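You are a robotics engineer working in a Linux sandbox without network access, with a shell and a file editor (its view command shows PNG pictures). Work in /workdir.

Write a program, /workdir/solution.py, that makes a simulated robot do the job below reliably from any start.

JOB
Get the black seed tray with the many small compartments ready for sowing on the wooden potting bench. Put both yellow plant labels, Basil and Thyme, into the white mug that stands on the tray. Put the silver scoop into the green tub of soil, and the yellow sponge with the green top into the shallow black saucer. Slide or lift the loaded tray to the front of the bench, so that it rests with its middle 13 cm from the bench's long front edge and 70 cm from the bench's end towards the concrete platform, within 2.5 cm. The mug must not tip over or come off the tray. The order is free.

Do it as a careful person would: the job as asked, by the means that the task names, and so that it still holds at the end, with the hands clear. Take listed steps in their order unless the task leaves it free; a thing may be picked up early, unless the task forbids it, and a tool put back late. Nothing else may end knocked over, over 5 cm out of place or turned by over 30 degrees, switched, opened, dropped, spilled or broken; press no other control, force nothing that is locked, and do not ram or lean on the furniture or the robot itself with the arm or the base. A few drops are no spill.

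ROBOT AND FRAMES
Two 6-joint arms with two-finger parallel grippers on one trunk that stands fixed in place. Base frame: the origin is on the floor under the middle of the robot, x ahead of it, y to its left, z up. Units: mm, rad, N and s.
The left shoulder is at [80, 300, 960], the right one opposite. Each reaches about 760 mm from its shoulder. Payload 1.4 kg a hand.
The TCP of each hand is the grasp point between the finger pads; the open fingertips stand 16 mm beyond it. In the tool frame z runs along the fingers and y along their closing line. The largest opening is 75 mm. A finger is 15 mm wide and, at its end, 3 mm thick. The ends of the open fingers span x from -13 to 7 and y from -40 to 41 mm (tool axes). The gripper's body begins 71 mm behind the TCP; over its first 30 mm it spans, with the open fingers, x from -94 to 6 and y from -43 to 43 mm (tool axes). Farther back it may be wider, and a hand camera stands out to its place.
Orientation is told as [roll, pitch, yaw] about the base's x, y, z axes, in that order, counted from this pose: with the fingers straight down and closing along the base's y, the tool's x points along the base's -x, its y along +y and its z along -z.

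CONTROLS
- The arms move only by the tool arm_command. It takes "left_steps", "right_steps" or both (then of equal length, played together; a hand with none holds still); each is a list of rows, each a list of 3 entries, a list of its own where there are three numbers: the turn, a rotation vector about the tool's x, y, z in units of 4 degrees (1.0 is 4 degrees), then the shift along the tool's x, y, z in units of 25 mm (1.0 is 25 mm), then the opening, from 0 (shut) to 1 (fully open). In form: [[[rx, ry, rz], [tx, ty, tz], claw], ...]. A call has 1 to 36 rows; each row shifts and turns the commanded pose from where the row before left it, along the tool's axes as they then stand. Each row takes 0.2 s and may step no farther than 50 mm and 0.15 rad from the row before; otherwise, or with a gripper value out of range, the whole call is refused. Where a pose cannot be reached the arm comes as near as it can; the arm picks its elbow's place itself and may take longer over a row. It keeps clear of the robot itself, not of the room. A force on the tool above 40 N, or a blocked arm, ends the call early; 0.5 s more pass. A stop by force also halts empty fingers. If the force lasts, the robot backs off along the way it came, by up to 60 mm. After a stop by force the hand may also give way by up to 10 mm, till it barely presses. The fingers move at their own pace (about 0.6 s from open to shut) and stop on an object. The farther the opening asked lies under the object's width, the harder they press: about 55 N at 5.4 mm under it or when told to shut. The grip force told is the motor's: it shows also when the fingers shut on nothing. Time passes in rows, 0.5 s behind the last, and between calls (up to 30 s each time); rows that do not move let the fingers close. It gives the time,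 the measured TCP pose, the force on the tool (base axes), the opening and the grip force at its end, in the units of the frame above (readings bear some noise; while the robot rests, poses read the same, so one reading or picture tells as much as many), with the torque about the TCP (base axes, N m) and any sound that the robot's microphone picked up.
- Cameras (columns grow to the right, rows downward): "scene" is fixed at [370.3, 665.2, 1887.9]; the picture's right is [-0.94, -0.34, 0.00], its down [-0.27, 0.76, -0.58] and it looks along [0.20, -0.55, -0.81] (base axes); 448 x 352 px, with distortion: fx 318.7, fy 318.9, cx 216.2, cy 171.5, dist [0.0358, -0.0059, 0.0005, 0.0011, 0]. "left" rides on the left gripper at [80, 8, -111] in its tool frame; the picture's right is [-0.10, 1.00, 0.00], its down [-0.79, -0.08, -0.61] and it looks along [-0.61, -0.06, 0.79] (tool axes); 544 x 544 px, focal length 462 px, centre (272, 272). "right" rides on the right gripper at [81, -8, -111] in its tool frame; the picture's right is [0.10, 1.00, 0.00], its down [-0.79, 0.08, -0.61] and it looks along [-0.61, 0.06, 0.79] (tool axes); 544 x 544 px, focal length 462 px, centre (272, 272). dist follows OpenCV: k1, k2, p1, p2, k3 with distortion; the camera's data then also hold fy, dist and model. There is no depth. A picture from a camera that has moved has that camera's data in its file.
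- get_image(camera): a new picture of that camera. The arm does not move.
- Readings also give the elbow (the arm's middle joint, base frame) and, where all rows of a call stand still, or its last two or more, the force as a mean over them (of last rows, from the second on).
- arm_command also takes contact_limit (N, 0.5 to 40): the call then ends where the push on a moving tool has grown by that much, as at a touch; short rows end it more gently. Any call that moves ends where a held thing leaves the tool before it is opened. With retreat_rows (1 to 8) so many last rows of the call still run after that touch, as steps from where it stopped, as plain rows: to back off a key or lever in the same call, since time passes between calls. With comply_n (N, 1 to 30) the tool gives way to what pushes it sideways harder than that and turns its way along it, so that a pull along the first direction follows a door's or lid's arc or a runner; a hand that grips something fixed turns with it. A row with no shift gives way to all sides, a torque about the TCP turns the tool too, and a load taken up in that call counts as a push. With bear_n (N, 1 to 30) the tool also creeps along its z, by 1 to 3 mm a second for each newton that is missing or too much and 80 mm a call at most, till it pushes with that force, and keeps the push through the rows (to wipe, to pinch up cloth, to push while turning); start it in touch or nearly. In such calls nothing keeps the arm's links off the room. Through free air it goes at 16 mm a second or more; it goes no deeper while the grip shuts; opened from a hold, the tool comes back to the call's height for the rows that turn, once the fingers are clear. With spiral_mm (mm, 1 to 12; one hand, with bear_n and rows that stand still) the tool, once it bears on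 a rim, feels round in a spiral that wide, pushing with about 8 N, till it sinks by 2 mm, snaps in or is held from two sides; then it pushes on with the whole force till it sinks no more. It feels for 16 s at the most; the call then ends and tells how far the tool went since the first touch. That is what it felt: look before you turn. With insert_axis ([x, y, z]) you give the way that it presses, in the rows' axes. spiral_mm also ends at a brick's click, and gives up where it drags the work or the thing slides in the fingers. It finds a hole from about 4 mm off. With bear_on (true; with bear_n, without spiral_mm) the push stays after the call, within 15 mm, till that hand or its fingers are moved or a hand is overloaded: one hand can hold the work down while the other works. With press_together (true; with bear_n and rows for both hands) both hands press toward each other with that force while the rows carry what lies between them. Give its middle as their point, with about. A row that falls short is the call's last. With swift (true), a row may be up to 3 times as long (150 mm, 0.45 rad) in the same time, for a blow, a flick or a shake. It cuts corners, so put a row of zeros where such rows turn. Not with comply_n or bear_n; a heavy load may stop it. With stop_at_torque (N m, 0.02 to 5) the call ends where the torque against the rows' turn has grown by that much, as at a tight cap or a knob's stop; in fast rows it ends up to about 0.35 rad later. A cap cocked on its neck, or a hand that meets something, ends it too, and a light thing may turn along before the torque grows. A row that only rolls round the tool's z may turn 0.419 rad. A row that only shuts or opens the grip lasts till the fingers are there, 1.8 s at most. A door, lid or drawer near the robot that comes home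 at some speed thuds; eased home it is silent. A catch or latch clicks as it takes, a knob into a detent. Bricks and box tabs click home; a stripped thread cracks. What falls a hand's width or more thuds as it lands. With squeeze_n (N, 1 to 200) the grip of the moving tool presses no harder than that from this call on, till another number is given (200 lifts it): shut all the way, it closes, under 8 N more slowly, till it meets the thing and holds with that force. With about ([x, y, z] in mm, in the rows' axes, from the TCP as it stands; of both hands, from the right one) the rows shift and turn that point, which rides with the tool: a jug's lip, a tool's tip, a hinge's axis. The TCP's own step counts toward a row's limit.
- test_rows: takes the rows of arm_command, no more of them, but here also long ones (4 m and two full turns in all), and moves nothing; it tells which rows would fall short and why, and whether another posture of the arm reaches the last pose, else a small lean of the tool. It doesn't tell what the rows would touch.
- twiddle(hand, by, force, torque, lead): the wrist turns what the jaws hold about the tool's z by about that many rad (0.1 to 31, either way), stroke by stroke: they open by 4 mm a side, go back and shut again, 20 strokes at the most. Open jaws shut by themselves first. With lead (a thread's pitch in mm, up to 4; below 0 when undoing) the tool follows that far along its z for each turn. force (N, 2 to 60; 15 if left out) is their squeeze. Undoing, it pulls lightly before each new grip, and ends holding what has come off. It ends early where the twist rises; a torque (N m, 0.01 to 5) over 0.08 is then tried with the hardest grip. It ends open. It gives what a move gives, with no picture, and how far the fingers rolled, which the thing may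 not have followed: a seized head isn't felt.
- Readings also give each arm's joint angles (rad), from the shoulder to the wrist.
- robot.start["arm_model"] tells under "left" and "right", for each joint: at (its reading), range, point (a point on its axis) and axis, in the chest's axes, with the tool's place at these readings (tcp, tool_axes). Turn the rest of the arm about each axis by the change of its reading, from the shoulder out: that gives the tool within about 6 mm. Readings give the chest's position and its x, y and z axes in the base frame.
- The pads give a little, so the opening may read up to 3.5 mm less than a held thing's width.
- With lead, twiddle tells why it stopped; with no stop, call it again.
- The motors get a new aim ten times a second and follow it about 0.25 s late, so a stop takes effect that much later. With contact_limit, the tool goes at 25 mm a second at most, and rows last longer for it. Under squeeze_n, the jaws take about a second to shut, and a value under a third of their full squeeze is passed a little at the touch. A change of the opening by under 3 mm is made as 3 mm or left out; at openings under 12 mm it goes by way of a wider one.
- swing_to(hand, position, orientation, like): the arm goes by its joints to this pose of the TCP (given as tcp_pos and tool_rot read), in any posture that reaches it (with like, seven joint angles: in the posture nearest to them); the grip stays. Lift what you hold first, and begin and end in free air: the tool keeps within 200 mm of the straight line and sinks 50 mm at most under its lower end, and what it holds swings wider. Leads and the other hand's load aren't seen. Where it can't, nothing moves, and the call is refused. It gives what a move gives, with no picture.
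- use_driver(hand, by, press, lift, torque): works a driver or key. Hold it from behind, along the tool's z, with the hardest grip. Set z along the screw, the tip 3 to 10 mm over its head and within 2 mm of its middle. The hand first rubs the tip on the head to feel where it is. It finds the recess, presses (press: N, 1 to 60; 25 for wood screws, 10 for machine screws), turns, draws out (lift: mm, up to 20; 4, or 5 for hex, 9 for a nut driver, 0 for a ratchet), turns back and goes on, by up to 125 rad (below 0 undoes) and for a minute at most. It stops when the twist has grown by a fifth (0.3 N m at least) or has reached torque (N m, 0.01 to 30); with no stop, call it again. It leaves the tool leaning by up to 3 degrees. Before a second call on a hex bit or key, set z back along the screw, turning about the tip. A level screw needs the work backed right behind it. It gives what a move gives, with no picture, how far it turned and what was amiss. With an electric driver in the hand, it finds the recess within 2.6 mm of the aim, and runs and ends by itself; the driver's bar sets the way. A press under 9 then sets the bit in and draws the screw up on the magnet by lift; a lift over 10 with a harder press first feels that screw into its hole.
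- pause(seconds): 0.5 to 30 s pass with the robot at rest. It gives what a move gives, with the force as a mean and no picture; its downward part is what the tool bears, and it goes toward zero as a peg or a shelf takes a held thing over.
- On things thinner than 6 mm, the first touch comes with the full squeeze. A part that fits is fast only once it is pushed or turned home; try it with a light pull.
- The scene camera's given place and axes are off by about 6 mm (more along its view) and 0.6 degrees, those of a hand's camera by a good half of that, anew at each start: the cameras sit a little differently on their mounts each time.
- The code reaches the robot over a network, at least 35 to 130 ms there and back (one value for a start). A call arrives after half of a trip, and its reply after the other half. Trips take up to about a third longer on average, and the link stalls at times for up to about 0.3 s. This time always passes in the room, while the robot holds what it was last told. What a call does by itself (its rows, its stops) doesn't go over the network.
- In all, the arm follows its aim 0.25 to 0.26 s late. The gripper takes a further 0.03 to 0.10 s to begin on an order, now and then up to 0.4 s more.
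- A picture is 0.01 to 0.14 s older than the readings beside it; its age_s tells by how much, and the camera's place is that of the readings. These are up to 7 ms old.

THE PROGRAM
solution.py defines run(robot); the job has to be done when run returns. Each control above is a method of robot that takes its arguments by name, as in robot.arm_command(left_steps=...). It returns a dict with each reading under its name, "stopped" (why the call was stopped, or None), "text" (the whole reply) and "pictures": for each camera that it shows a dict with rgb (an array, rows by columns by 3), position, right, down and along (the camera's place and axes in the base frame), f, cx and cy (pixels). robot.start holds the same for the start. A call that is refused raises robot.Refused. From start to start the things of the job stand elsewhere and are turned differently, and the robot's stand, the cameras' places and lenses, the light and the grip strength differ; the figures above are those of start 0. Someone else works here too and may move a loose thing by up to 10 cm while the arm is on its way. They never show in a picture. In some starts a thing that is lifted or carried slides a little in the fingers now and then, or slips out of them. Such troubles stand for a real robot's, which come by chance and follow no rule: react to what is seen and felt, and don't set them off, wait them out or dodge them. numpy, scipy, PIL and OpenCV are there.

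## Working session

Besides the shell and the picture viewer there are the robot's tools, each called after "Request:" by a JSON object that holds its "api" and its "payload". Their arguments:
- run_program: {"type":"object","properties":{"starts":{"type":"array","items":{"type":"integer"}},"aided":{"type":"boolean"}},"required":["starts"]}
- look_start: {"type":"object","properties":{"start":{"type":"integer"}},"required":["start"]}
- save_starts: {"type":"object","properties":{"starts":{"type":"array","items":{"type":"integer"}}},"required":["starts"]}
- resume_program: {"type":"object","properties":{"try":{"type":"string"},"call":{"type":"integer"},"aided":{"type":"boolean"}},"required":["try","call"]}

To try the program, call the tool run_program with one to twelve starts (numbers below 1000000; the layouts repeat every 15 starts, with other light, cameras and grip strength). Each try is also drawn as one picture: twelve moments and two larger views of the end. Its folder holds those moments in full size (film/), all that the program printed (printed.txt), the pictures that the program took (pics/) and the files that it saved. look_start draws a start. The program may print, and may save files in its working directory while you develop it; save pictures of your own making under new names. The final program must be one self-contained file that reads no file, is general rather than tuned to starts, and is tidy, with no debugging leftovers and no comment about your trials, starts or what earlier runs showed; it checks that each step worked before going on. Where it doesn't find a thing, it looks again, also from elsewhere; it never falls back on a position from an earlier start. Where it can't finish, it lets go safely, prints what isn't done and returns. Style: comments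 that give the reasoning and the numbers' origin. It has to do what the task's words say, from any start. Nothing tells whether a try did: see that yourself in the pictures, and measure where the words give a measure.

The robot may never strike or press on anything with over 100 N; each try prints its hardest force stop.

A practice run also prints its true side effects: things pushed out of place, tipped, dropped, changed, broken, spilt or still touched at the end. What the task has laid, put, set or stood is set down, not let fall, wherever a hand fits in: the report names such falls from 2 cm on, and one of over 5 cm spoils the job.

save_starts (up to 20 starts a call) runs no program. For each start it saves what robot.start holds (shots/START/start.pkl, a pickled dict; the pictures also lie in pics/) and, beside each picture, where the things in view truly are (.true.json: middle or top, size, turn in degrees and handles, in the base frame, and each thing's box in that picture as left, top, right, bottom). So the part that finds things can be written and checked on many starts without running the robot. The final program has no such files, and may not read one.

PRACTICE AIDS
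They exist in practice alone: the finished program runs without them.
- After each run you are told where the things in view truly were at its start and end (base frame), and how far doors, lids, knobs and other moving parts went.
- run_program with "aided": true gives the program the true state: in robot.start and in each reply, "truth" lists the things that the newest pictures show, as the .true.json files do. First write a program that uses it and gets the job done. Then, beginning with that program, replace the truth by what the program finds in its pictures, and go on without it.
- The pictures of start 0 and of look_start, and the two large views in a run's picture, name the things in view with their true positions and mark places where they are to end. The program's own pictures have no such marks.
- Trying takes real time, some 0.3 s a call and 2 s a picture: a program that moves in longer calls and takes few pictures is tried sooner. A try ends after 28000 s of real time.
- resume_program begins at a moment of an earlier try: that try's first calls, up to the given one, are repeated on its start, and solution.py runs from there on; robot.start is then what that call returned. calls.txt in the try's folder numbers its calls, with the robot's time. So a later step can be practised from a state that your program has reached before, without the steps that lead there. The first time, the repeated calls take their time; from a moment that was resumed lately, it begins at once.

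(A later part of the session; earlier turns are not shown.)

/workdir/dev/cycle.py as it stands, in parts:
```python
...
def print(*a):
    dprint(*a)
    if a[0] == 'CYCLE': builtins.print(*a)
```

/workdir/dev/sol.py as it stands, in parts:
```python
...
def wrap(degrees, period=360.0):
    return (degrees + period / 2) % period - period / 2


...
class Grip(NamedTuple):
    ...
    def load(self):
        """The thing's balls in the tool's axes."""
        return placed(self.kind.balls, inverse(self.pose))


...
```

```bash
cd /workdir/dev; cat src/g_job.py
```

```text
# ---------------------------------------------------------------- the job

# Poses of the left hand (x, y, z, yaw, tilt, spin) whose pictures overlap and together cover the
# bench as far as the arm reaches; the right hand takes their mirror images. The spun ones look
# down more steeply, and the middle ones see the same grain as the other hand.
SWEEP = [(380, 510, 1075, 32, 22, 0), (430, 350, 1075, 8, 22, 0), (420, 180, 1075, -16, 22, 0),
         (400, 30, 1075, -25, 26, 0), (420, -80, 1070, -42, 44, 20), (430, -50, 1080, -43, 40, 100),
         (490, 130, 1090, -22, 35, 100), (510, 330, 1090, 4, 35, 100), (470, 500, 1090, 26, 35, 90),
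         (500, 400, 1090, 13, 35, -100), (500, 210, 1090, -12, 35, -100)]
# Later sweeps go higher, over what has been put in mug and tub, and look from a little elsewhere.
SWEEP_SHIFTS = [0, (-15, 0, 25, 0, 5, 0), (-20, 20, 25, 3, 5, 0), (-25, -15, 25, -3, 6, 0)]
PARKED = (330, 400, 1060, 20, 18, 0)     # before the bench, and out of the other arm's way
HOVER = 60                       # how far a hand stands back from its grip to look at the thing
TRAY_GOAL = (130, -700, 0)       # from the bench's corner, as the job gives it


def own_pose(hand, place, shift=0):
    """The true pose for one of the places above, which are given as the arm reads them."""
    sign = 1 if hand.side == "left" else -1
    x, y, z, yaw, tilt, spin = np.add(place, shift)
    return hand.to_true((np.array([x, sign * y, z], float), attitude(sign * yaw, tilt, sign * spin)))


class Job:
    """What is known of the bench, and the steps of the job."""

    def __init__(self, robot):
        self.hands = self.right, self.left = Hand(robot, "right"), Hand(robot, "left")
        self.things, self.corner = {}, None
        self.under = []          # the second label, while things[Label] is the upper one
        self.in_mug = 0          # labels; one hides the other there, so they are counted going in
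        self.picked = set()      # the kinds that a hand has held
        self.first_place = {}    # where each kind was first found
        self.shifts = itertools.chain(SWEEP_SHIFTS[:1], itertools.cycle(SWEEP_SHIFTS[1:]))

    def other(self, hand):
        return self.left if hand is self.right else self.right

    def known(self, *kinds):
        return [self.things[kind] for kind in kinds if kind in self.things]

    def obstacles(self, *but):
        """What a hand has to keep clear of, but for some kinds. The labels need no room; but to get
        at a stray one, the hand goes by the very shapes of the tray and the mug."""
        shapes = {Tray: Ribs} if Stray in but else {Mug: FullMug}
        shapes[Tub] = Tub if Scoop in self.things else FullTub
        found = [shapes.get(kind, kind)(thing.pose)
                 for kind, thing in self.things.items() if kind not in (Label, Stray, *but)]
        return found + ([] if self.corner is None else [Backdrop(self.corner)])

    def brim(self, vessel):
        """A vessel as a load has to clear it: a label that leans in the mug stands up to 20 mm out of it."""
        return self.things[vessel].moved(20 * UP * (vessel is Mug and self.in_mug > 0))

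    def go(self, hand, pose, near=None, step=32):
        """Travels clear of everything; near is a vessel that is given only the room it really takes."""
        other = self.other(hand)
        obstacles = self.obstacles(near) + ([self.brim(near)] if near else [])
        hand.travel(pose, obstacles + [Arm(other, other.pose())], step)

    def park(self, hand):
        if distance(hand.pose(), own_pose(hand, PARKED))[0] > 20:
            self.go(hand, own_pose(hand, PARKED))

    def rise(self, hand):
        """Straight up, out of whatever the hand is in and above the tub's rim."""
        pose, balls, obstacles = hand.pose(), hand.balls(), self.obstacles()
        for lift in range(0, 160, 10):
            raised = shifted(pose, lift * UP)
            if room(raised, balls, []) > 95 and room(raised, balls, obstacles) > 10:
                break
        if lift:
            hand.move(shifted(pose, lift * UP), step=12)

    def let_go(self, hand):
        """Opens no wider than there is room for, and draws the fingers out along themselves."""
        opening, hand.held = hand.held.opening, None
        hand.grip(opening)
        hand.advance(shifted(backed_off(hand.pose(), 50), 25 * UP), step=10)
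        hand.grip(75, rest=2)

    def clear(self, hand):
        """Puts back what a hand still holds, and parks it."""
        if hand.held and hand.still_holds():
            self.rise(hand)
            self.go(hand, backed_off(hand.taken_at, HOVER), step=22)
            hand.settle(shifted(hand.taken_at, 15 * UP))
            hand.advance(shifted(hand.taken_at, -5 * UP), step=4)
            self.let_go(hand)
        elif hand.claw == 0:             # it may be shut on the tray
            hand.grip(hand.opening + 20)
        self.rise(hand)
        self.park(hand)
        if hand.astray():
            hand.aim = hand.reading()
            self.park(hand)
        if hand.claw < 1:
            hand.grip(75)

    def clear_hands(self):
        """The higher hand goes first; if it is boxed in, it goes again after the other."""
        first, second = sorted(self.hands, key=lambda hand: -hand.pose()[0][2])
        with contextlib.suppress(Failed):
            self.clear(first)
        self.clear(second)
        self.clear(first)

    # ------------------------------------------------------------ looking

    def survey_bench(self):
        """Finds everything afresh, and gives the pictures."""
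        survey, shift = Survey(), next(self.shifts)
        self.things, self.under, self.corner = {}, [], None
        for hand in self.hands:
            hand.survey, hand.bias = survey, np.zeros(3)
        for hand in self.hands:
            for place in SWEEP:
                hand.travel(own_pose(hand, place, shift), [])
                hand.look()
            hand.travel(own_pose(hand, PARKED), [])
            survey.calibrate_mount(hand.side)
        survey.anchor()
        views = list(survey.views)
        corner, sharpness = find_corner(views)
        note("corner", corner, sharpness, sum(view.located for view in views))
        if sharpness < 0.015:            # a true edge gives twice that or more
            raise Failed("the bench's corner was not found")
        self.corner, survey.front = corner, corner[0] + 25
        self.locate_all(views)
        return views

    def locate_all(self, views):
        """Searches the bench's front, as far as the hands reach. What is in a vessel is left out."""
        centre, half = Thing(self.corner).to_world([190, -620, 0]), (185, 580)
        for kind in (Tray, Mug, Tub, Saucer, Brush):
            self.locate(kind, views, centre, half)
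        # In the black saucer the sponge stands out less than a heap of labels does on the wood.
        placed_already = self.shows_in(Saucer, Sponge, views)
        if not (placed_already and self.locate(Sponge, views, self.things[Saucer].xy, 60)):
            self.locate(Sponge, views, centre, half)
        if not self.shows_in(Tub, Scoop, views):
            self.locate(Scoop, views, centre, half)
        if Mug in self.things:
            self.in_mug = max(self.in_mug, 1) if self.shows_in(Mug, Label, views) else 0
        if Label in self.picked and Tray in self.things and Mug in self.things:
            self.locate_stray(views)
        self.locate(Label, views, centre, half)

    def locate_stray(self, views):
        views = without(views, self.known(Sponge))
        if stray := find_stray(views, self.things[Tray], self.things[Mug]):
            self.things[Stray], self.things[Ear] = stray, find_ear(views, self.things[Mug])
            self.in_mug = min(self.in_mug, 1)
            note("ear", self.things[Ear].pose)

    def missing(self):
        """How many labels are neither in the mug nor known to be astray."""
        return 2 - self.in_mug - (Stray in self.things)

    def shows_in(self, vessel, kind, views):
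        """What has never been picked up cannot be in a vessel, whatever glints there."""
        return (kind in self.picked and vessel in self.things
                and filled(self.things[vessel], kind, views) > vessel.some)

    def need(self, *kinds):
        for kind in kinds:
            if kind not in self.things:
                raise Failed(f"the {kind.name} was not found")

    def locate(self, kind, views, centre, half):
        """Finds a thing afresh, or forgets it; tells which."""
        self.things.pop(kind, None)
        taken = [] if kind in (Tray, Mug) else self.known(Tray, Tub) + [Floor(self.corner)]
        if kind is not Label:
            thing, quality = find(kind, views, centre, half, taken)
            note(kind.name, thing and thing.pose, quality)
            if quality > kind.enough:
                self.things[kind] = thing
                self.first_place.setdefault(kind, thing.xy)
            return kind in self.things
        self.under = []
        views = without(views, self.known(Sponge, Tray, Tub, Stray)
                        + [FullMug(mug.pose) for mug in self.known(Mug)])
        for count in range(max(1, self.missing()), 0, -1):
            labels, quality = find_labels(views, centre, half, taken, count)
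            note("labels", [label.pose for label in labels], quality)
            if quality > Label.enough:
                some = best_views(views, labels[0], 3)
                if count == 2 and edge_shown(*labels, some) < edge_shown(*labels[::-1], some):
                    labels.reverse()
                self.things[Label], *self.under = labels
                self.in_mug -= max(0, count - self.missing())
                return True
        return False

    def viewpoint(self, hand, point, arms, turned=None):
        """A pose, clear of the other arm, whose camera has a point in the free part of its picture,
        from near and steep above, and with the hand spun about as asked."""
        sight = MOUNT_AXES[hand.side] @ [0, -0.29, 0.957]            # the ray to row 130
        azimuth, options = bearing(point - SWIVEL[hand.side]), []
        for yaw, tilt, spin, away in itertools.product(range(-60, 61, 20), range(0, 85, 7),
                                                       range(-100, 101, 25), (380, 450, 520)):
            R = attitude(azimuth + yaw, tilt, spin)
            p = point - R @ (away * sight + MOUNT_PLACE[hand.side])
            cost = np.degrees(np.arccos(-(R @ sight)[2])) + away / 10
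            if p[0] > 280:               # clear of the trunk
                options.append((cost + (0 if turned is None else 0.15 * abs(spin - turned)), (p, R)))
        balls, obstacles = hand.balls(), self.obstacles()
        return cheapest(options, hand.strain, lambda pose: tight(room(pose, balls, obstacles), 30, 31),
                        lambda pose: tight(min(Arm(hand, pose).gap(arm) for arm in arms), 40, 80))[1]

    def watch(self, vessel, hand, *poses):
        """Posts the other hand's camera over a vessel, clear of a hand that will take these poses.
        The flat saucer shows to the hand that fills it."""
        eye = self.other(hand)
        if vessel is Saucer:
            return self.park(eye)
        arms = [Arm(hand, pose) for pose in (hand.pose(), *poses)]
        post = self.viewpoint(eye, self.things[vessel].to_world([0, 0, vessel.hollow[3]]), arms)
        if post is None:
            raise Failed(f"the {vessel.name} cannot be watched")
        self.go(eye, post)

    def look(self, hand):
        other, hidden = self.other(hand), np.zeros((0, 4))
        if hand.held:
            hidden = placed(hand.held.load(), hand.pose())
        return hand.look(np.vstack([hidden, Arm(other, other.pose()).balls]))

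    def search(self, hand, kind):
        """Looks for a thing from three sides, round its last place; it may have been moved by 100 mm."""
        old, other, views = self.things[kind], self.other(hand), []
        if kind is Stray:                # it takes more sides than that
            raise Failed("the fallen label could not be gripped")
        for shift, turned in (((-50, 0, 0), 0), ((20, 60, 0), -100), ((20, -60, 0), 100)):
            pose = self.viewpoint(hand, at(old.xy, old.z) + shift, [Arm(other, other.pose())], turned)
            if pose is not None:
                self.go(hand, pose)
                views.append(self.look(hand))
        for each in (Tray, Mug) if kind in (Tray, Mug) else (kind,):
            if not self.locate(each, views, self.things.get(each, old).xy, 140):
                raise Failed(f"the {each.name} is not where it was")

    def seen_again(self, hand, kind, within):
        """A thing as a new picture shows it, if that is within so many mm of where it was."""
        old, view = self.things[kind], self.look(hand)
        if kind is Stray:                # it may hardly show; but it stays put if the watched mug does
            return old if self.seen_again(self.other(hand), Mug, 5) else None
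        if kind is Scoop:
            view.hide(placed(Handle.blade, old.frame()))
            note("confirm handle", agreement([Handle(old.pose)], [view]))
            return old if agreement([Handle(old.pose)], [view]) > Handle.still else None
        before = [old] + (self.under if kind is Label else [])
        after = fit(before, [view], 2.0)[0]
        quality, shift = agreement(after, [view]), np.linalg.norm(after[0].xy - old.xy)
        note("confirm", kind.name, after[0].pose - old.pose, agreement(before, [view]), quality, view.located)
        if quality > kind.still and shift < within:
            return after[0]
        # Where only a short piece of its outline shows, the fit may wander without gaining anything.
        if shift < 3 * within and agreement(before, [view]) > max(kind.still, 0.85 * quality):
            return old
        return None

    # ------------------------------------------------------------ taking and putting

    def taking(self, hand, grip, thing):
        """The surcharge on a grip for the reach and the room that it needs. A hand that has
        settled is within 2 mm of its pose."""
        pose, kind = grip.tool(thing.frame()), grip.kind
        if (cost := hand.strain(pose, backed_off(pose, HOVER))) < np.inf:
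            cost += tight(room(pose, hand_balls(grip.opening), self.obstacles(kind), bench=False), 2, 12)
            cost += tight(room(pose, BODY, self.obstacles(kind) + [thing]), 4, 12)
        if cost < np.inf and kind is Stray:
            # Among the ribs the fingers need room to come in, and to shut all the way if they miss.
            stages = [(0, range(0, grip.opening, 8), 0), (10, [grip.opening], 2), (20, [grip.opening], 3),
                      (kind.clear, [grip.opening], 6), (HOVER, [75], 10)]
            for back, openings, least in stages:
                balls = np.vstack([hand_balls(opening) for opening in openings])
                cost += tight(room(backed_off(pose, back), balls, self.obstacles(kind)), least, least + 6)
< truncated lines 282-332 >
...hand))
            self.search(hand, kind)
            sure = np.linalg.norm(self.things[kind].xy - thing.xy) < 6
        raise Failed(f"the {kind.name} could not be gripped")

    def drag(self, kind, grip_cost):
        """Draws a flat thing that no grip can take to a better place, under the shut fingertips."""
        thing, obstacles, balls = self.things[kind], self.obstacles(kind), hand_balls(0)
        hand = self.left if thing.xy[1] > 0 else self.right
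        labels = [] if kind is Label else self.known(Label) + self.under

        def needs(*poses):
            if (cost := hand.strain(*poses)) < np.inf:
                cost += tight(min(room(pose, balls, obstacles, bench=False) for pose in poses), 2, 10)
            return cost

        starts = []              # poses that press on the thing
        for top, yaw, tilt in itertools.product(kind.tops, range(-80, 81, 20), range(kind.drag_tilt, 9, -5)):
            touch = thing.to_world(top)
            R = attitude(bearing(touch - SWIVEL[hand.side]) + yaw, tilt)
            start = touch - R @ [6, 0, 15.5], R
            cost = abs(yaw) / 4 + tilt / 5 + np.linalg.norm(np.subtract(top, kind.tops[0])) / 4
            starts.append((cost + needs(start, backed_off(start, HOVER)), start))
        starts = sorted(starts, key=lambda option: option[0])[:25]

        def press(way):          # the best of them that can go the whole way
            return cheapest(starts, lambda start: needs(*straight(start, shifted(start, way), 25)))

        def free(way):           # the thing must pass the others, and stay on the bench
            now = room(thing.frame(), kind.balls, obstacles + labels, bench=False)
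            frames = straight(thing.frame(), shifted(thing.frame(), way), 15)
            depth = (placed(kind.balls, frames[-1])[:, :3] - at(self.corner, 0)) @ heading(self.corner[2])
            gap = min(room(frame, kind.balls, obstacles + labels, bench=False) for frame in frames)
            return tight(depth.min(), 15, 35) + tight(gap, min(now - 1, 5), 6)

        ways = [(length / 6, length * heading(yaw)) for length in kind.drags for yaw in range(0, 360, 20)]
        way = cheapest(ways, free, lambda way: press(way)[0],
                       lambda way: grip_cost(kind(thing.pose + way)))[1]
        if way is None:
            raise Failed(f"the {kind.name} is out of reach")
        start = press(way)[1]
        note("drag", kind.name, way, np.degrees(np.arccos(-start[1][2, 2])))
        self.park(self.other(hand))
        self.go(hand, backed_off(start, HOVER))
        if self.seen_again(hand, kind, 8):
            hand.grip(0, squeeze_n=10)
            hand.move(shifted(start, 12 * UP))
            hand.settle(shifted(start, 12 * UP))
            hand.advance(shifted(start, -10 * UP), step=4)       # the soft arm makes some 5 N of that
            state(hand, "pressed")
            hand.advance(shifted(hand.pose(), way), step=6)
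            state(hand, "dragged")
            hand.move(shifted(start, way + 40 * UP), step=8)
            hand.grip(75)
            self.things[kind] = kind(thing.pose + way)
        self.search(hand, kind)

    def check_hold(self, hand, by_sight=True):
        """Makes sure that the hand still holds its thing, and sees whether that has slid."""
        grip = hand.held
        if not hand.still_holds():
            raise Failed(f"the {grip.kind.name} slipped out")
        if by_sight and grip.kind is not Scoop:      # its blade fills the picture and has no outline there
            view = hand.look()
            hand.held = fit_held(grip, view, hand.survey.tool_of(view))

    def put(self, kind, vessel, grips, places):
        """Takes a thing with the hand that suits, and lets it go in a vessel.
        grips(thing, side) and places(grip, side) give the ways to do each."""
        self.need(kind, vessel)
        planned = {}

        def placing(hand, grip):
            key = hand.side, grip.pose[0].tobytes(), grip.pose[1].tobytes()
            if key not in planned:
                planned[key] = self.placing(hand, grip, self.things[vessel], places(grip, hand.side))
            return planned[key]

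        def best_grip(thing):
            options = [(cost, (hand, grip)) for hand in self.hands for cost, grip in grips(thing, hand.side)]
            return cheapest(options, lambda option: self.taking(*option, thing),
                            lambda option: placing(*option)[0])

        def plan():
            for dragged in itertools.count():
                if option := best_grip(self.things[kind])[1]:
                    break
                if dragged == 3 or kind is Scoop:
                    raise Failed(f"no grip takes the {kind.name} into the {vessel.name}")
                self.drag(kind, lambda thing: best_grip(thing)[0])
            hand, pose = option[0], option[1].tool(self.things[kind].frame())
            self.watch(vessel, hand, pose, backed_off(pose, HOVER), *placing(*option)[1])
            return option

        def way_in():            # for the thing as it now sits in the fingers, else as it was taken
            if poses := placing(hand, hand.held)[1] or placing(hand, grip)[1]:
                return poses
            raise Failed(f"the {vessel.name} is out of reach")

        def carry():
            self.go(hand, way_in()[1], vessel, step=22)
            self.check_hold(hand)

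        hand, grip = self.take(plan)
        eye = hand if vessel is Saucer else self.other(hand)
        hand.held, hand.taken_at = grip, grip.tool(self.things.pop(kind).frame())
        self.picked.add(kind)
        hand.move(shifted(hand.taken_at, 45 * UP), step=6)
        self.check_hold(hand)
        carry()
        if not self.seen_again(eye, vessel, 10):
            self.search(self.other(hand), vessel)
            planned.clear()
            self.watch(vessel, hand, *way_in())
            carry()
        inside, above = way_in()
        self.in_mug += kind is Label     # even if it slips now, unless a survey finds it elsewhere
        hand.settle(above)
        state(hand, "above")
        check(self, "above", hand, vessel)
        hand.advance(shifted(inside, 15 * UP), step=8)
        hand.settle(shifted(inside, 15 * UP))
        hand.advance(shifted(inside, -kind.seat * UP), step=4)
        self.check_hold(hand, by_sight=False)
        state(hand, "inside")
        self.let_go(hand)
        shown = self.shows_in(vessel, kind, [self.look(eye)])
        check(self, "released", hand, vessel)
        if not shown:
            raise Failed(f"the {kind.name} does not show in the {vessel.name}")

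    # ------------------------------------------------------------ the steps

    def put_sponge(self):
        """A saucer that someone has pushed under the brush's handle is first drawn back."""
        def crowding(saucer):    # the sponge reaches 54 mm from its middle
            gaps = [thing.outside(saucer.frame()[0], flat=True) for thing in self.obstacles(Saucer, Sponge)]
            return 3 * max(0, 56 - min(gaps))

        def misplaced(saucer):   # the job allows 50 mm, and a drag falls some 8 mm short
            return 3 * max(0, np.linalg.norm(saucer.xy - self.first_place[Saucer]) - 35)

        self.need(Saucer)
        if crowding(self.things[Saucer]):
            self.drag(Saucer, lambda saucer: crowding(saucer) + misplaced(saucer))
        self.put(Sponge, Saucer, lambda *_: sponge_grips(),
                 lambda grip, side: sponge_places(grip, self.things[Saucer], side))

    def plan_stray(self):
        stray = self.things[Stray]
        options = [(cost, (hand, grip)) for cost, grip in stray_grips() for hand in self.hands]
        option = cheapest(options, lambda option: self.taking(*option, stray))[1]
        if option is None:
            raise Failed("no grip takes the fallen label")
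        pose = option[1].tool(stray.frame())
        self.watch(Mug, option[0], pose, backed_off(pose, HOVER))
        return option

    def laying(self, hand):
        """Where to lay the label that a hand holds: on free bench, and easy to reach again."""
        obstacles, balls = self.obstacles(), hand.balls()
        around, spots = obstacles + self.known(Label) + self.under, []
        for place in itertools.product((90, 130, 170), range(-1100, -100, 40), [0]):
            spot = Thing(self.corner).to_world(place)
            reach = np.linalg.norm((spot - SWIVEL[hand.side])[:2])
            gap = min(thing.outside(spot, flat=True) for thing in around)
            spots.append((tight(gap, 55, 110) + abs(reach - 480) / 10 + abs(spot[1]) / 30, spot))
        spots = sorted(spots, key=lambda spot: spot[0])[:12]
        pose = cheapest(stray_places(hand.held, spots, hand.side),
                        lambda pose: hand.strain(pose, shifted(pose, HOVER * UP), backed_off(pose, HOVER)),
                        lambda pose: tight(room(pose, balls, obstacles, bench=False), 12, 30))[1]
        if pose is None:
            raise Failed("there is no room to lay the fallen label down")
        return pose

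    def lay_stray(self):
        """Few grips on a stray label would also lead into the mug; so it is laid on the bench first.
        It is lifted higher than a cell is deep, and aslant if it has slid under the mug or its handle."""
        def roomy(way):
            return sum(min(5, room(shifted(hand.taken_at, share * way), hand.balls(), self.obstacles(Stray)))
                       for share in np.linspace(0, 1, 14))

        hand, grip = self.take(self.plan_stray)
        hand.held, hand.taken_at = grip, grip.tool(self.things.pop(Stray).frame())
        ways = [65 * UP] + [65 * UP + 30 * heading(yaw) for yaw in range(0, 360, 45)]
        hand.move(shifted(hand.taken_at, max(ways, key=roomy)), step=6)
        self.check_hold(hand)
        self.park(self.other(hand))
        down = self.laying(hand)
        note("laying", down[0], hand.held.frame(down)[0], hand.held.frame(down)[1][:, 2] * 100)
        self.go(hand, shifted(down, HOVER * UP), step=22)
        hand.move(shifted(down, 25 * UP), step=8)
        hand.settle(shifted(down, 25 * UP))
        hand.advance(down, step=4)
        state(hand, "laid")
        self.let_go(hand)
        raise Failed("the fallen label is back on the bench")

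    def put_labels(self):
        while self.missing() > 0:
            self.put(Label, Mug, lambda label, side: label_grips(label, self.under, side),
                     lambda grip, side: label_places(grip, self.things[Mug], side, self.in_mug))
            if self.under:
                self.things[Label] = self.under.pop()

    def put_scoop(self):
        self.put(Scoop, Tub, lambda *_: scoop_grips(), lambda *_: scoop_places(self.things[Tub]))

    def tray_way(self):
        return at(Thing(self.corner).to_world(TRAY_GOAL)[:2] - self.things[Tray].xy, 0)

    def plan_slide(self):
        tray, way = self.things[Tray], self.tray_way()

        def arriving(option):
            hand, grip = option
            end = shifted(grip.tool(tray.frame()), way)
            return (hand.strain(end, backed_off(end, HOVER))
                    + tight(room(end, hand_balls(grip.opening), self.obstacles(Tray, Mug)), 5, 15))

        options = [(cost, (hand, grip)) for cost, grip in tray_grips(tray, self.things[Mug], way)
                   for hand in self.hands]
        option = cheapest(options, lambda option: self.taking(*option, tray), arriving)[1]
        if option is None:
            raise Failed("the tray is out of reach")
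        self.park(self.other(option[0]))
        return option

    def slide_tray(self):
        """Slid, the tray stays level under the mug; lifted by one rib, it would tip."""
        self.need(Tray, Mug)
        hand, grip = self.take(self.plan_slide)
        way = self.tray_way()
        end = shifted(grip.tool(self.things[Tray].frame()), way)
        for _ in range(3):               # the tool trails by the tray's friction
            missing = at(end[0] - hand.pose()[0], 0)
            if np.linalg.norm(missing) > 3:
                hand.advance(shifted(hand.pose(), missing), step=7)
        state(hand, "slid")
        hand.relax()
        state(hand, "relaxed")
        for kind in (Tray, Mug):
            self.things[kind] = kind(self.things[kind].pose + way)
        hand.grip(grip.opening)
        hand.move(shifted(end, 25 * UP), step=6)
        hand.move(backed_off(end, HOVER))
        hand.grip(75, rest=2)
        self.search(hand, Tray)
        note("tray way", self.tray_way())
        if not self.tray_in_place():
            raise Failed("the tray did not arrive")

    # ------------------------------------------------------------ checking

    def near(self, a, b, within):
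        both = self.known(a, b)
        return len(both) == 2 and np.linalg.norm(both[0].xy - both[1].xy) < within

    def tray_in_place(self):
        """Half of the 25 mm that the job allows is kept for the errors of the survey."""
        return self.near(Tray, Mug, 120) and np.linalg.norm(self.tray_way()) < 12

    def undone(self, views):
        """The steps that a survey shows still to be done, each with what is amiss.
        A sponge whose middle is within 45 mm of the saucer's has most of itself on the floor of that."""
        checks = [(self.put_sponge, self.near(Sponge, Saucer, 45), "the sponge is not in the saucer"),
                  (self.lay_stray, Stray not in self.things, "a label has fallen and is not in the mug"),
                  (self.put_labels, self.missing() == 0, "the labels are not both known to be in the mug"),
                  (self.put_scoop, self.shows_in(Tub, Scoop, views), "the scoop is not in the tub"),
                  (self.slide_tray, self.tray_in_place(), "the tray with the mug is not in its place")]
        return {step: amiss for step, done, amiss in checks if not done}


def run(robot):
    """Looks the bench over and does what is undone; again after any trouble, and to check the end."""
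    job, tries = Job(robot), collections.Counter()
    undone = {None: "the bench could not be looked over"}
    for _ in range(12):
        try:
            job.clear_hands()
            undone = job.undone(job.survey_bench())
            steps = [step for step in undone if tries[step] < 4]
            if not steps:
                break
            # A step that failed waits for the others, which may clear its way; the tray comes last.
            for step in sorted(steps, key=lambda step: (step == job.slide_tray, tries[step])):
                tries[step] += 1
                step()
                del undone[step]
                job.clear_hands()
        except TROUBLE as reason:
            print(f"Looking again, as {reason}.")
    try:
        job.clear_hands()
    except TROUBLE as reason:
        print(f"The hands are not clear, as {reason}.")
    print(f"Not done: {'; '.join(undone.values())}." if undone else "The job is done.")
```

```bash
cd /workdir/dev; for f in q1.py q2.py q3.py q4.py q5.py q6.py q7.py; do echo "## $f"; cat $f; done; sed -n 278,336p src/g_job.py
```

```text
## q1.py
# what the finders give on all cached sweeps: per-view agreements of every label fit, and the mug's and tray's fits
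from frompics import *
import itertools
def job_on(S):
    j=Job.__new__(Job); j.things={}; j.under=[]; j.in_mug=0; j.first_place={}; j.picked={Sponge,Scoop}; j.corner,sh=find_corner(S.views); return j
def one(name):
    S,T=(get2(name),{}) if os.path.exists(f'sw2/{name}.pkl') else get(name)
    j=job_on(S); Q={}; calls=[]
    def note(*a):
        if a[0] not in('filled','labels'): Q[a[0]]=a[1:]
    sol.note=note
    real=sol.find_labels
    def spy(views,centre,half,taken,count):
        L,q=real(views,centre,half,taken,count)
        per=[]
        for l in L:
            some=best_views(views,l,5)
            per.append(dict(single=[(round(seen_share(v,l),2),round(agreement(L,[v]),2)) for v in some],
                 pair={n:max([agreement(L,p) for p in itertools.combinations(some[:n],2)],default=0) for n in (3,4,5)}))
        calls.append((count,[l.pose for l in L],q,per)); return L,0.0
    sol.find_labels=spy
    try: j.locate_all(S.views)
    finally: sol.find_labels=real
    return dict(name=name,Q=Q,calls=calls,truth=T.get('plant label'),things={k.__name__:t.pose for k,t in j.things.items()})
if __name__=='__main__':
    names=sorted(os.path.basename(f)[:-4] for f in glob.glob('sw*/*.pkl'))
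    out=[]
    for n in names[int(sys.argv[1])::2]:
        try: out.append(one(n))
        except Exception as e: print(n,repr(e))
    pickle.dump(out,open(f'{sys.argv[2]}_{sys.argv[1]}.pkl','wb'))
## q2.py
import pickle,sys,numpy as np
D=sum((pickle.load(open(f'{sys.argv[1]}_{k}.pkl','rb')) for k in (0,1)),[]); D.sort(key=lambda d:d['name']); print(len(D))
rows=[]
for d in D:
    for count,poses,q,per in d['calls']:
        if not poses: continue
        rows.append((d['name'],count,q,*[min(p['pair'][n] for p in per) for n in (3,4,5)],[np.round(p).tolist() for p in poses],d['truth']))
import collections
for i,nm in ((2,'old'),(3,'p3'),(4,'p4'),(5,'p5')):
    print(nm,np.histogram([r[i] for r in rows],np.r_[-1,np.arange(0.3,1.01,0.05)])[0])
for r in rows:
    if 0.5<r[2]<0.85 or 0.6<r[4]<0.85:
        print(r[0][4:],r[1],'%.2f | %.2f %.2f %.2f'%r[2:6],r[6],[(x['centre'],x.get('yaw')) for x in r[7] or [] if x['centre'][2]<950])
for k in ('mug','tray','tub','saucer','brush','sponge'):
    s=sorted((d['Q'][k][1],d['name'][4:]) for d in D if k in d['Q']); print(k,[(round(a,2),b) for a,b in s[:6]])
## q3.py
import pickle,sys,numpy as np
D=sum((pickle.load(open(f'{sys.argv[1]}_{k}.pkl','rb')) for k in (0,1)),[]); D.sort(key=lambda d:d['name'])
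ins=[(round(d['Q']['sponge'][1],2),d['name']) for d in D if 'Sponge' in d['things'] and np.linalg.norm(d['things']['Sponge'][:2]-d['things']['Saucer'][:2])<45]
out=[(round(d['Q']['sponge'][1],2),d['name']) for d in D if not('Sponge' in d['things'] and np.linalg.norm(d['things']['Sponge'][:2]-d['things']['Saucer'][:2])<45)]
print(len(ins),np.percentile([a for a,_ in ins],[0,2,10,50,90,100])); print(len(out),sorted(out)[:5])
s=sorted((round(d['Q']['scoop'][1],2),d['name']) for d in D if 'scoop' in d['Q']); print(len(s),s[:8])
print('one on bench, two fitted:',[(d['name'],round(d['calls'][0][2],2)) for d in D if d['truth'] and sum(x['centre'][2]<920 for x in d['truth'])==1 and d['calls'][0][2]>0.3])
## q4.py
# every scoop candidate of every cached sweep, with the agreement of the whole and of the handle
from frompics import *
D={d['name']:d for k in (0,1) for d in pickle.load(open(f'qa_{k}.pkl','rb'))}
names=sorted(os.path.basename(f)[:-4] for f in glob.glob('sw*/*.pkl')); out=[]
for name in names[int(sys.argv[1])::2]:
    S,T=(get2(name),{}) if os.path.exists(f'sw2/{name}.pkl') else get(name); views=S.views
    corner,sh=find_corner(views); centre, half = Thing(corner).to_world([190, -620, 0]), (185, 580)
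    taken=[k(D[name]['things'][k.__name__]) if name in D else find(k,views,centre,half,[])[0] for k in (Tray,Tub)]
    rows=[]
    for g in candidates(Scoop,views,centre,half,taken+[Floor(corner)],12):
        some=best_views(views,g); t=fit([g],some)[0]
        rows.append((g.pose,t[0].pose,bool((np.abs(t[0].xy-centre[:2])<np.add(half,20)).all()),agreement(t,some),agreement([Handle(t[0].pose)],some)))
    out.append(dict(name=name,rows=rows,filled=filled(taken[1],Scoop,views),old=D.get(name,{}).get('Q',{}).get('scoop'),truth=T.get('soil scoop')))
pickle.dump(out,open(f'qs_{sys.argv[1]}.pkl','wb'))
## q5.py
import pickle,numpy as np
from sol import wrap
D=sum((pickle.load(open(f'qs_{k}.pkl','rb')) for k in (0,1)),[]); D.sort(key=lambda d:d['name']); print(len(D))
T=[];F=[];rank=[]
for d in D:
    ref=None
    if d['filled']<=0.04:
        if d['truth'] and d['truth'][0]['centre'][2]<930: ref=np.r_[d['truth'][0]['centre'][:2],d['truth'][0]['yaw']]
        elif d['old'] and d['old'][0] is not None: ref=d['old'][0]
        elif '125' in d['name']: ref=np.array([500,382,90])
    good=[k for k,r in enumerate(d['rows']) if ref is not None and np.linalg.norm(r[1][:2]-ref[:2])<22 and abs(wrap(r[1][2]-ref[2]))<8]
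    if ref is not None:
        if not good: print('NO GOOD',d['name'],ref,d['filled'],d['rows'][0][1].round(),d['rows'][0][3:])
        else: rank.append(good[0]); k=max(good,key=lambda k:d['rows'][k][3]); T.append((*d['rows'][k][3:],d['name']))
    elif d['filled']<=0.04: print('no ref',d['name'],d['filled'],d['rows'][0][1].round(),d['rows'][0][3:])
    for k,r in enumerate(d['rows']):
        if ref is None or np.linalg.norm(r[1][:2]-ref[:2])>25 or abs(wrap(r[1][2]-ref[2]))>15: F.append((r[3],r[4],d['name'],r[1].round().tolist(),r[2],k,ref is None))
print('rank',np.bincount(rank))
for nm,f in (('whole',lambda r:r[0]),('handle',lambda r:r[1]),('mean',lambda r:(r[0]+r[1])/2)):
    print(nm,'true',[(round(f(r),2),r[2][4:]) for r in sorted(T,key=f)[:4]],'median',round(np.median([f(r) for r in T]),2))
    print('   false',[(round(f(r),2),r[2][4:],*r[3:]) for r in sorted(F,key=f,reverse=True)[:3]])
    print('   false in box',[(round(f(r),2),r[2][4:],r[3],r[5],r[6]) for r in sorted([r for r in F if r[4]],key=f,reverse=True)[:4]])
print('filled, scoop in tub',sorted(round(d['filled'],3) for d in D if d['filled']>0.04)[:8],'else',sorted(round(d['filled'],3) for d in D if d['filled']<=0.04)[-5:])
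## q6.py
import pickle,numpy as np,sys
np.set_printoptions(suppress=True)
D={d['name']:d for k in (0,1) for d in pickle.load(open(f'qs_{k}.pkl','rb'))}
for n in sys.argv[1:]:
    print(n,D[n]['old'])
    for r in D[n]['rows']: print('  ',r[0].round(),r[1].round(),r[2],'%.2f %.2f'%r[3:])
## q7.py
import pickle,numpy as np,re
from sol import wrap
np.set_printoptions(suppress=True)
D=sum((pickle.load(open(f'qs_{k}.pkl','rb')) for k in (0,1)),[]); D.sort(key=lambda d:d['name'])
L={}
for d in D:
    if d['truth'] and d['name'].endswith('_0'): L[int(re.search(r'start(\d+)',d['name'])[1])%15]=np.r_[d['truth'][0]['centre'][:2],d['truth'][0]['yaw']]
for nm,f in (('whole',lambda r:r[3]),('mean',lambda r:(r[3]+r[4])/2)):
  for N in (4,6,8):
    E=[];bad=[];Q=[]
    for d in D:
        if d['filled']>0.04: continue
        ref=np.r_[d['truth'][0]['centre'][:2],d['truth'][0]['yaw']] if d['truth'] else L[int(re.search(r'start(\d+)',d['name'])[1])%15]
        r=max([r for r in d['rows'][:N] if r[2]],key=f); e=r[1]-ref; e[2]=wrap(e[2]); Q.append(f(r))
        if np.linalg.norm(e[:2])>22 or abs(e[2])>6: bad.append((d['name'][9:],e.round().tolist()))
        else: E.append(e)
    print(nm,N,'std',np.std(E,0).round(1),'min q',np.sort(Q)[:3].round(2),bad)
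print('in tub, best false',np.percentile([max([(r[3]+r[4])/2 for r in d['rows'][:6] if r[2]],default=0) for d in D if d['filled']>0.04],[50,75,90,100]).round(2),
 np.percentile([max([r[3] for r in d['rows'][:6] if r[2]],default=0) for d in D if d['filled']>0.04],[50,75,90,100]).round(2))
                      (kind.clear, [grip.opening], 6), (HOVER, [75], 10)]
            for back, openings, least in stages:
                balls = np.vstack([hand_balls(opening) for opening in openings])
                cost += tight(room(backed_off(pose, back), balls, self.obstacles(kind)), least, least + 6)
        return cost

    def placing(self, hand, grip, vessel, frames):
        """The cost of the best of the given places in a vessel, and the tool's poses in and above it."""
        balls, load = hand_balls(grip.opening), grip.load()
        obstacles = self.obstacles(grip.kind, type(vessel)) + [vessel]
        top = self.brim(type(vessel)).z + vessel.hollow[3] + 20

        def poses(frame):
            inside = grip.tool(frame)
            lowest = (inside[0][2] + load[:, :3] @ inside[1][2] - load[:, 3]).min()
            return inside, shifted(inside, (top - lowest) * UP)

        return cheapest([(cost, poses(frame)) for cost, frame in frames], lambda way: hand.strain(*way),
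                        lambda way: tight(room(way[0], balls, obstacles), 2, 8),
                        lambda way: tight(room(shifted(way[0], 10 * UP), load, obstacles), 2, 8))

    def take(self, plan):
        """Shuts a hand on a thing; plan() gives the hand and the grip for where it now lies.
        The hand looks twice: as it hovers, to correct its aim, and before it shuts."""
        sure = False     # once a search finds it unmoved, that counts for more than a close look
        for _ in range(4):
            hand, grip = plan()
            kind = grip.kind
            note("plan", hand.side, kind.name, grip.pose[0], np.degrees(Rotation.from_matrix(grip.pose[1] @ FINGERS_DOWN).as_euler("yxz")))
            self.go(hand, backed_off(grip.tool(self.things[kind].frame()), HOVER))
            seen = self.seen_again(hand, kind, 12)
            thing = self.things[kind] = seen or self.things[kind]
            if seen or sure:
                pose = grip.tool(thing.frame())
                over = backed_off(pose, kind.clear) if kind is Stray else shifted(pose, kind.clear * UP)
                hand.grip(grip.opening, rest=1)
                hand.move(over)
                hand.settle(over)
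                hand.advance(shifted(pose, -kind.press * UP), step=4)
                state(hand, "touch")
                if kind.press:
                    hand.level()
                else:
                    hand.settle(pose, 3.0, 2)
                state(hand, "down")
                if sure or self.seen_again(hand, kind, 8):
                    hand.grip(0, rest=8, squeeze_n=kind.squeeze)
                    state(hand, "shut")
                    if abs(hand.opening - grip.width) < kind.give:
                        return hand, grip
                    hand.grip(grip.opening)
                hand.move(over, step=6)
                hand.move(backed_off(pose, HOVER))
            hand.grip(75, rest=2)
            self.park(self.other(hand))
            self.search(hand, kind)
            sure = np.linalg.norm(self.things[kind].xy - thing.xy) < 6
        raise Failed(f"the {kind.name} could not be gripped")
```

```bash
cd /workdir/dev; python3 q5.py; python3 q7.py; python3 q6.py 047_start125_0 047_start125_1; cat ed.py build.py
```

```text
306
NO GOOD 029_start90_0 [753.79224559 139.54224559  26.        ] 0.0 [491. 395.  91.] (0.32162189712632505, 0.5363674742345973)
no ref 047_start123_0 0.0 [478. 444.  88.] (0.1908586970291627, 0.43101627781807555)
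rank [191   0   1   0   1   0   0   0   1]
whole true [(0.23, 'start125_0'), (0.24, 'start125_1'), (0.27, 'start106_1'), (0.27, 'start106_0')] median 0.5
   false [(0.47, 'start33_5', [471.0, 381.0, -102.0], True, 10, False), (0.46, 'start70_1', [481.0, 375.0, -96.0], True, 9, False), (0.46, 'start70_1', [482.0, 375.0, -93.0], True, 1, False)]
   false in box [(0.47, 'start33_5', [471.0, 381.0, -102.0], 10, False), (0.46, 'start70_1', [481.0, 375.0, -96.0], 9, False), (0.46, 'start70_1', [482.0, 375.0, -93.0], 1, False), (0.46, 'start50_1', [497.0, 313.0, -98.0], 9, False)]
handle true [(0.13, 'start106_1'), (0.28, 'start67_0'), (0.32, 'start37_0'), (0.32, 'start67_2')] median 0.51
   false [(0.54, 'start90_0', [491.0, 395.0, 91.0], True, 0, False), (0.52, 'start90_0', [489.0, 395.0, 92.0], True, 4, False), (0.46, 'start35_6', [792.0, 564.0, -126.0], True, 5, True)]
   false in box [(0.54, 'start90_0', [491.0, 395.0, 91.0], 0, False), (0.52, 'start90_0', [489.0, 395.0, 92.0], 4, False), (0.46, 'start35_6', [792.0, 564.0, -126.0], 5, True), (0.46, 'start123_0', [477.0, 445.0, 90.0], 7, True)]
mean true [(0.2, 'start106_1'), (0.32, 'start106_0'), (0.32, 'start67_0'), (0.34, 'start81_0')] median 0.5
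   false [(0.43, 'start90_0', [491.0, 395.0, 91.0], True, 0, False), (0.39, 'start90_0', [489.0, 395.0, 92.0], True, 4, False), (0.37, 'start76_5', [744.0, 517.0, 98.0], True, 7, True)]
   false in box [(0.43, 'start90_0', [491.0, 395.0, 91.0], 0, False), (0.39, 'start90_0', [489.0, 395.0, 92.0], 4, False), (0.37, 'start76_5', [744.0, 517.0, 98.0], 7, True), (0.34, 'start108_0', [452.0, 444.0, 118.0], 9, False)]
filled, scoop in tub [0.052, 0.06, 0.061, 0.061, 0.096, 0.098, 0.103, 0.108] else [0.001, 0.004, 0.02, 0.021, 0.024]
whole 4 std [6.1 5.2 1.2] min q [0.07 0.19 0.24] [('83_2', [-5.0, 7.0, -6.0]), ('83_3', [-1.0, 7.0, -8.0]), ('91_3', [29.0, 45.0, 14.0]), ('106_1', [21.0, -6.0, -19.0]), ('125_0', [226.0, -228.0, -30.0])]
whole 6 std [6.1 5.1 1.2] min q [0.08 0.19 0.24] [('83_2', [-5.0, 7.0, -6.0]), ('83_3', [-1.0, 7.0, -8.0]), ('91_3', [29.0, 45.0, 14.0]), ('106_1', [7.0, -30.0, 175.0]), ('125_0', [274.0, -220.0, -178.0])]
whole 8 std [6.  5.1 1.2] min q [0.08 0.2  0.24] [('83_2', [-5.0, 7.0, -6.0]), ('83_3', [-1.0, 7.0, -8.0]), ('91_3', [29.0, 45.0, 14.0]), ('106_1', [7.0, -30.0, 175.0]), ('125_0', [228.0, -254.0, -134.0])]
mean 4 std [6.1 5.2 1.2] min q [0.04 0.29 0.31] [('83_2', [-5.0, 7.0, -6.0]), ('83_3', [-1.0, 7.0, -8.0]), ('91_3', [29.0, 45.0, 14.0]), ('106_1', [6.0, 1.0, 7.0]), ('125_0', [226.0, -228.0, -30.0])]
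mean 6 std [6.1 5.2 1.2] min q [0.15 0.29 0.31] [('83_2', [-5.0, 7.0, -6.0]), ('83_3', [-1.0, 7.0, -8.0]), ('91_3', [29.0, 45.0, 14.0]), ('106_1', [6.0, 1.0, 7.0]), ('125_0', [274.0, -220.0, -178.0])]
mean 8 std [6.1 5.2 1.1] min q [0.16 0.29 0.32] [('83_2', [-5.0, 7.0, -6.0]), ('83_3', [-1.0, 7.0, -8.0]), ('91_3', [29.0, 45.0, 14.0]), ('106_1', [6.0, 1.0, 7.0]), ('125_0', [243.0, -273.0, -159.0])]
in tub, best false [0.22 0.26 0.28 0.33] [0.23 0.25 0.28 0.32]
047_start125_0 None
   [ 823. -590.  128.] [ 851. -650.   36.] False 0.38 0.15
   [ 823. -590.   88.] [ 851. -650.   36.] False 0.38 0.15
   [ 803. -590.  144.] [ 847. -652.   37.] False 0.39 0.16
   [783. 174.  96.] [721. 162.  60.] True 0.07 0.02
   [779. 134. 264.] [769. 170. -88.] True 0.08 0.22
   [775. 138. 104.] [721. 162.  60.] True 0.07 0.02
   [783.  82. 272.] [738. 117. -69.] True 0.07 0.24
   [779. 110. 272.] [723. 136. -44.] True 0.08 0.07
   [503. 382.  88.] [501. 382.  90.] True 0.23 0.47
   [767. 162. 112.] [722. 150. 118.] True 0.09 0.04
   [799.  94. 288.] [726. 138. -40.] True 0.08 -0.00
   [787. 142.  96.] [721. 162.  60.] True 0.07 0.02
047_start125_1 None
   [ 821. -591.  128.] [ 861. -643.   24.] False 0.31 0.05
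   [ 821. -591.  104.] [ 861. -643.   24.] False 0.33 0.07
   [505. 381.  88.] [499. 379.  90.] True 0.24 0.45
   [ 821. -591.   80.] [ 864. -646.   24.] False 0.37 0.06
   [497. 297. 264.] [497. 308. -96.] True 0.14 -0.14
   [517. 377.  72.] [515. 377.  74.] True 0.12 -0.07
   [513. 293. 280.] [ 487.  299. -108.] True 0.11 -0.15
   [481. 377. 112.] [480. 377. 108.] True 0.12 0.07
   [485. 297. 240.] [495. 307. -99.] True 0.12 -0.15
   [ 805. -591.  152.] [ 861. -647.   28.] False 0.36 0.03
   [533. 373.  56.] [535. 366.  60.] True 0.20 -0.08
   [525. 289. 304.] [496. 304. -22.] True 0.09 -0.01
import glob
def sub(f,a,b,n=1):
    hits=[g for g in sorted(glob.glob('src/*.py')) if a in open(g).read()]
    g='src/'+f if 'src/'+f in hits else (hits[0] if len(hits)==1 else None)
    assert g,(f,a,hits)
    s=open(g).read(); assert s.count(a)==n,(f,a,s.count(a)); open(g,'w').write(s.replace(a,b))
import sys,glob,os,re
here=os.path.dirname(os.path.abspath(__file__))
src=''.join(open(f).read() for f in sorted(glob.glob(here+'/src/*.py')))
open(here+'/sol.py','w').write(src)
if len(sys.argv)>1:
    if sys.argv[1]=='final':
        out=re.sub(r'(?m)^ *(note|state|check)\(.*\n','',src)
    else:
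        out=src+''.join('\n\n'+open(here+'/'+f).read() for f in sys.argv[1:])
    compile(out,'solution.py','exec')
    open(here+'/../solution.py','w').write(out)
```

```bash
cd /workdir/dev; sed -i 's/for N in (4,6,8):/for N in (4,8,10,12):/' q7.py; python3 q7.py; python3 q6.py 047_start125_0 | head -1; python3 - <<'E'
import pickle,numpy as np
D=sum((pickle.load(open(f'qs_{k}.pkl','rb')) for k in (0,1)),[])
# margin between best and best clearly different one, scoop on the bench
from sol import wrap
M=[]
for d in D:
    if d['filled']>0.04: continue
    R=sorted([r for r in d['rows'] if r[2]],key=lambda r:-(r[3]+r[4]))
    b=R[0]; o=[r for r in R[1:] if np.linalg.norm(r[1][:2]-b[1][:2])>25 or abs(wrap(r[1][2]-b[1][2]))>15]
    if o: M.append((round((b[3]+b[4]-o[0][3]-o[0][4])/2,2),d['name'],b[1].round().tolist(),o[0][1].round().tolist()))
print(*sorted(M)[:8],sep='\n')
E
```

```text
whole 4 std [6.1 5.2 1.2] min q [0.07 0.19 0.24] [('83_2', [-5.0, 7.0, -6.0]), ('83_3', [-1.0, 7.0, -8.0]), ('91_3', [29.0, 45.0, 14.0]), ('106_1', [21.0, -6.0, -19.0]), ('125_0', [226.0, -228.0, -30.0])]
whole 8 std [6.  5.1 1.2] min q [0.08 0.2  0.24] [('83_2', [-5.0, 7.0, -6.0]), ('83_3', [-1.0, 7.0, -8.0]), ('91_3', [29.0, 45.0, 14.0]), ('106_1', [7.0, -30.0, 175.0]), ('125_0', [228.0, -254.0, -134.0])]
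whole 10 std [6.1 5.1 1.2] min q [0.2  0.23 0.24] [('83_2', [-5.0, 7.0, -6.0]), ('83_3', [-1.0, 7.0, -8.0]), ('91_3', [29.0, 45.0, 14.0]), ('106_1', [7.0, -30.0, 175.0])]
whole 12 std [6.1 5.1 1.2] min q [0.2  0.23 0.24] [('83_2', [-4.0, 8.0, -7.0]), ('83_3', [-1.0, 7.0, -8.0]), ('91_3', [29.0, 45.0, 14.0]), ('106_1', [7.0, -30.0, 175.0])]
mean 4 std [6.1 5.2 1.2] min q [0.04 0.29 0.31] [('83_2', [-5.0, 7.0, -6.0]), ('83_3', [-1.0, 7.0, -8.0]), ('91_3', [29.0, 45.0, 14.0]), ('106_1', [6.0, 1.0, 7.0]), ('125_0', [226.0, -228.0, -30.0])]
mean 8 std [6.1 5.2 1.1] min q [0.16 0.29 0.32] [('83_2', [-5.0, 7.0, -6.0]), ('83_3', [-1.0, 7.0, -8.0]), ('91_3', [29.0, 45.0, 14.0]), ('106_1', [6.0, 1.0, 7.0]), ('125_0', [243.0, -273.0, -159.0])]
mean 10 std [6.1 5.2 1.1] min q [0.29 0.32 0.33] [('83_2', [-5.0, 7.0, -6.0]), ('83_3', [-1.0, 7.0, -8.0]), ('91_3', [29.0, 45.0, 14.0]), ('106_1', [6.0, 1.0, 7.0])]
mean 12 std [6.1 5.2 1.2] min q [0.3  0.32 0.33] [('83_2', [-5.0, 7.0, -6.0]), ('83_3', [-1.0, 7.0, -8.0]), ('91_3', [29.0, 45.0, 14.0])]
in tub, best false [0.22 0.26 0.28 0.33] [0.23 0.25 0.28 0.32]
047_start125_0 None
(0.1, '040_start106_1', [532.0, 390.0, 93.0], [536.0, 357.0, -96.0])
(0.11, '026_start81_0', [503.0, 282.0, 91.0], [505.0, 255.0, -89.0])
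(0.12, '030_start92_0', [488.0, 410.0, 95.0], [498.0, 397.0, -89.0])
(0.14, '016_start40_0', [486.0, 441.0, 92.0], [495.0, 427.0, -90.0])
(0.14, '040_start107_0', [487.0, 412.0, 95.0], [497.0, 401.0, -87.0])
(0.15, '039_start108_0', [479.0, 447.0, 90.0], [452.0, 444.0, 118.0])
(0.15, '040_start106_0', [530.0, 388.0, 94.0], [536.0, 360.0, -96.0])
(0.16, '026_start83_1', [494.0, 396.0, 92.0], [501.0, 348.0, -95.0])
```

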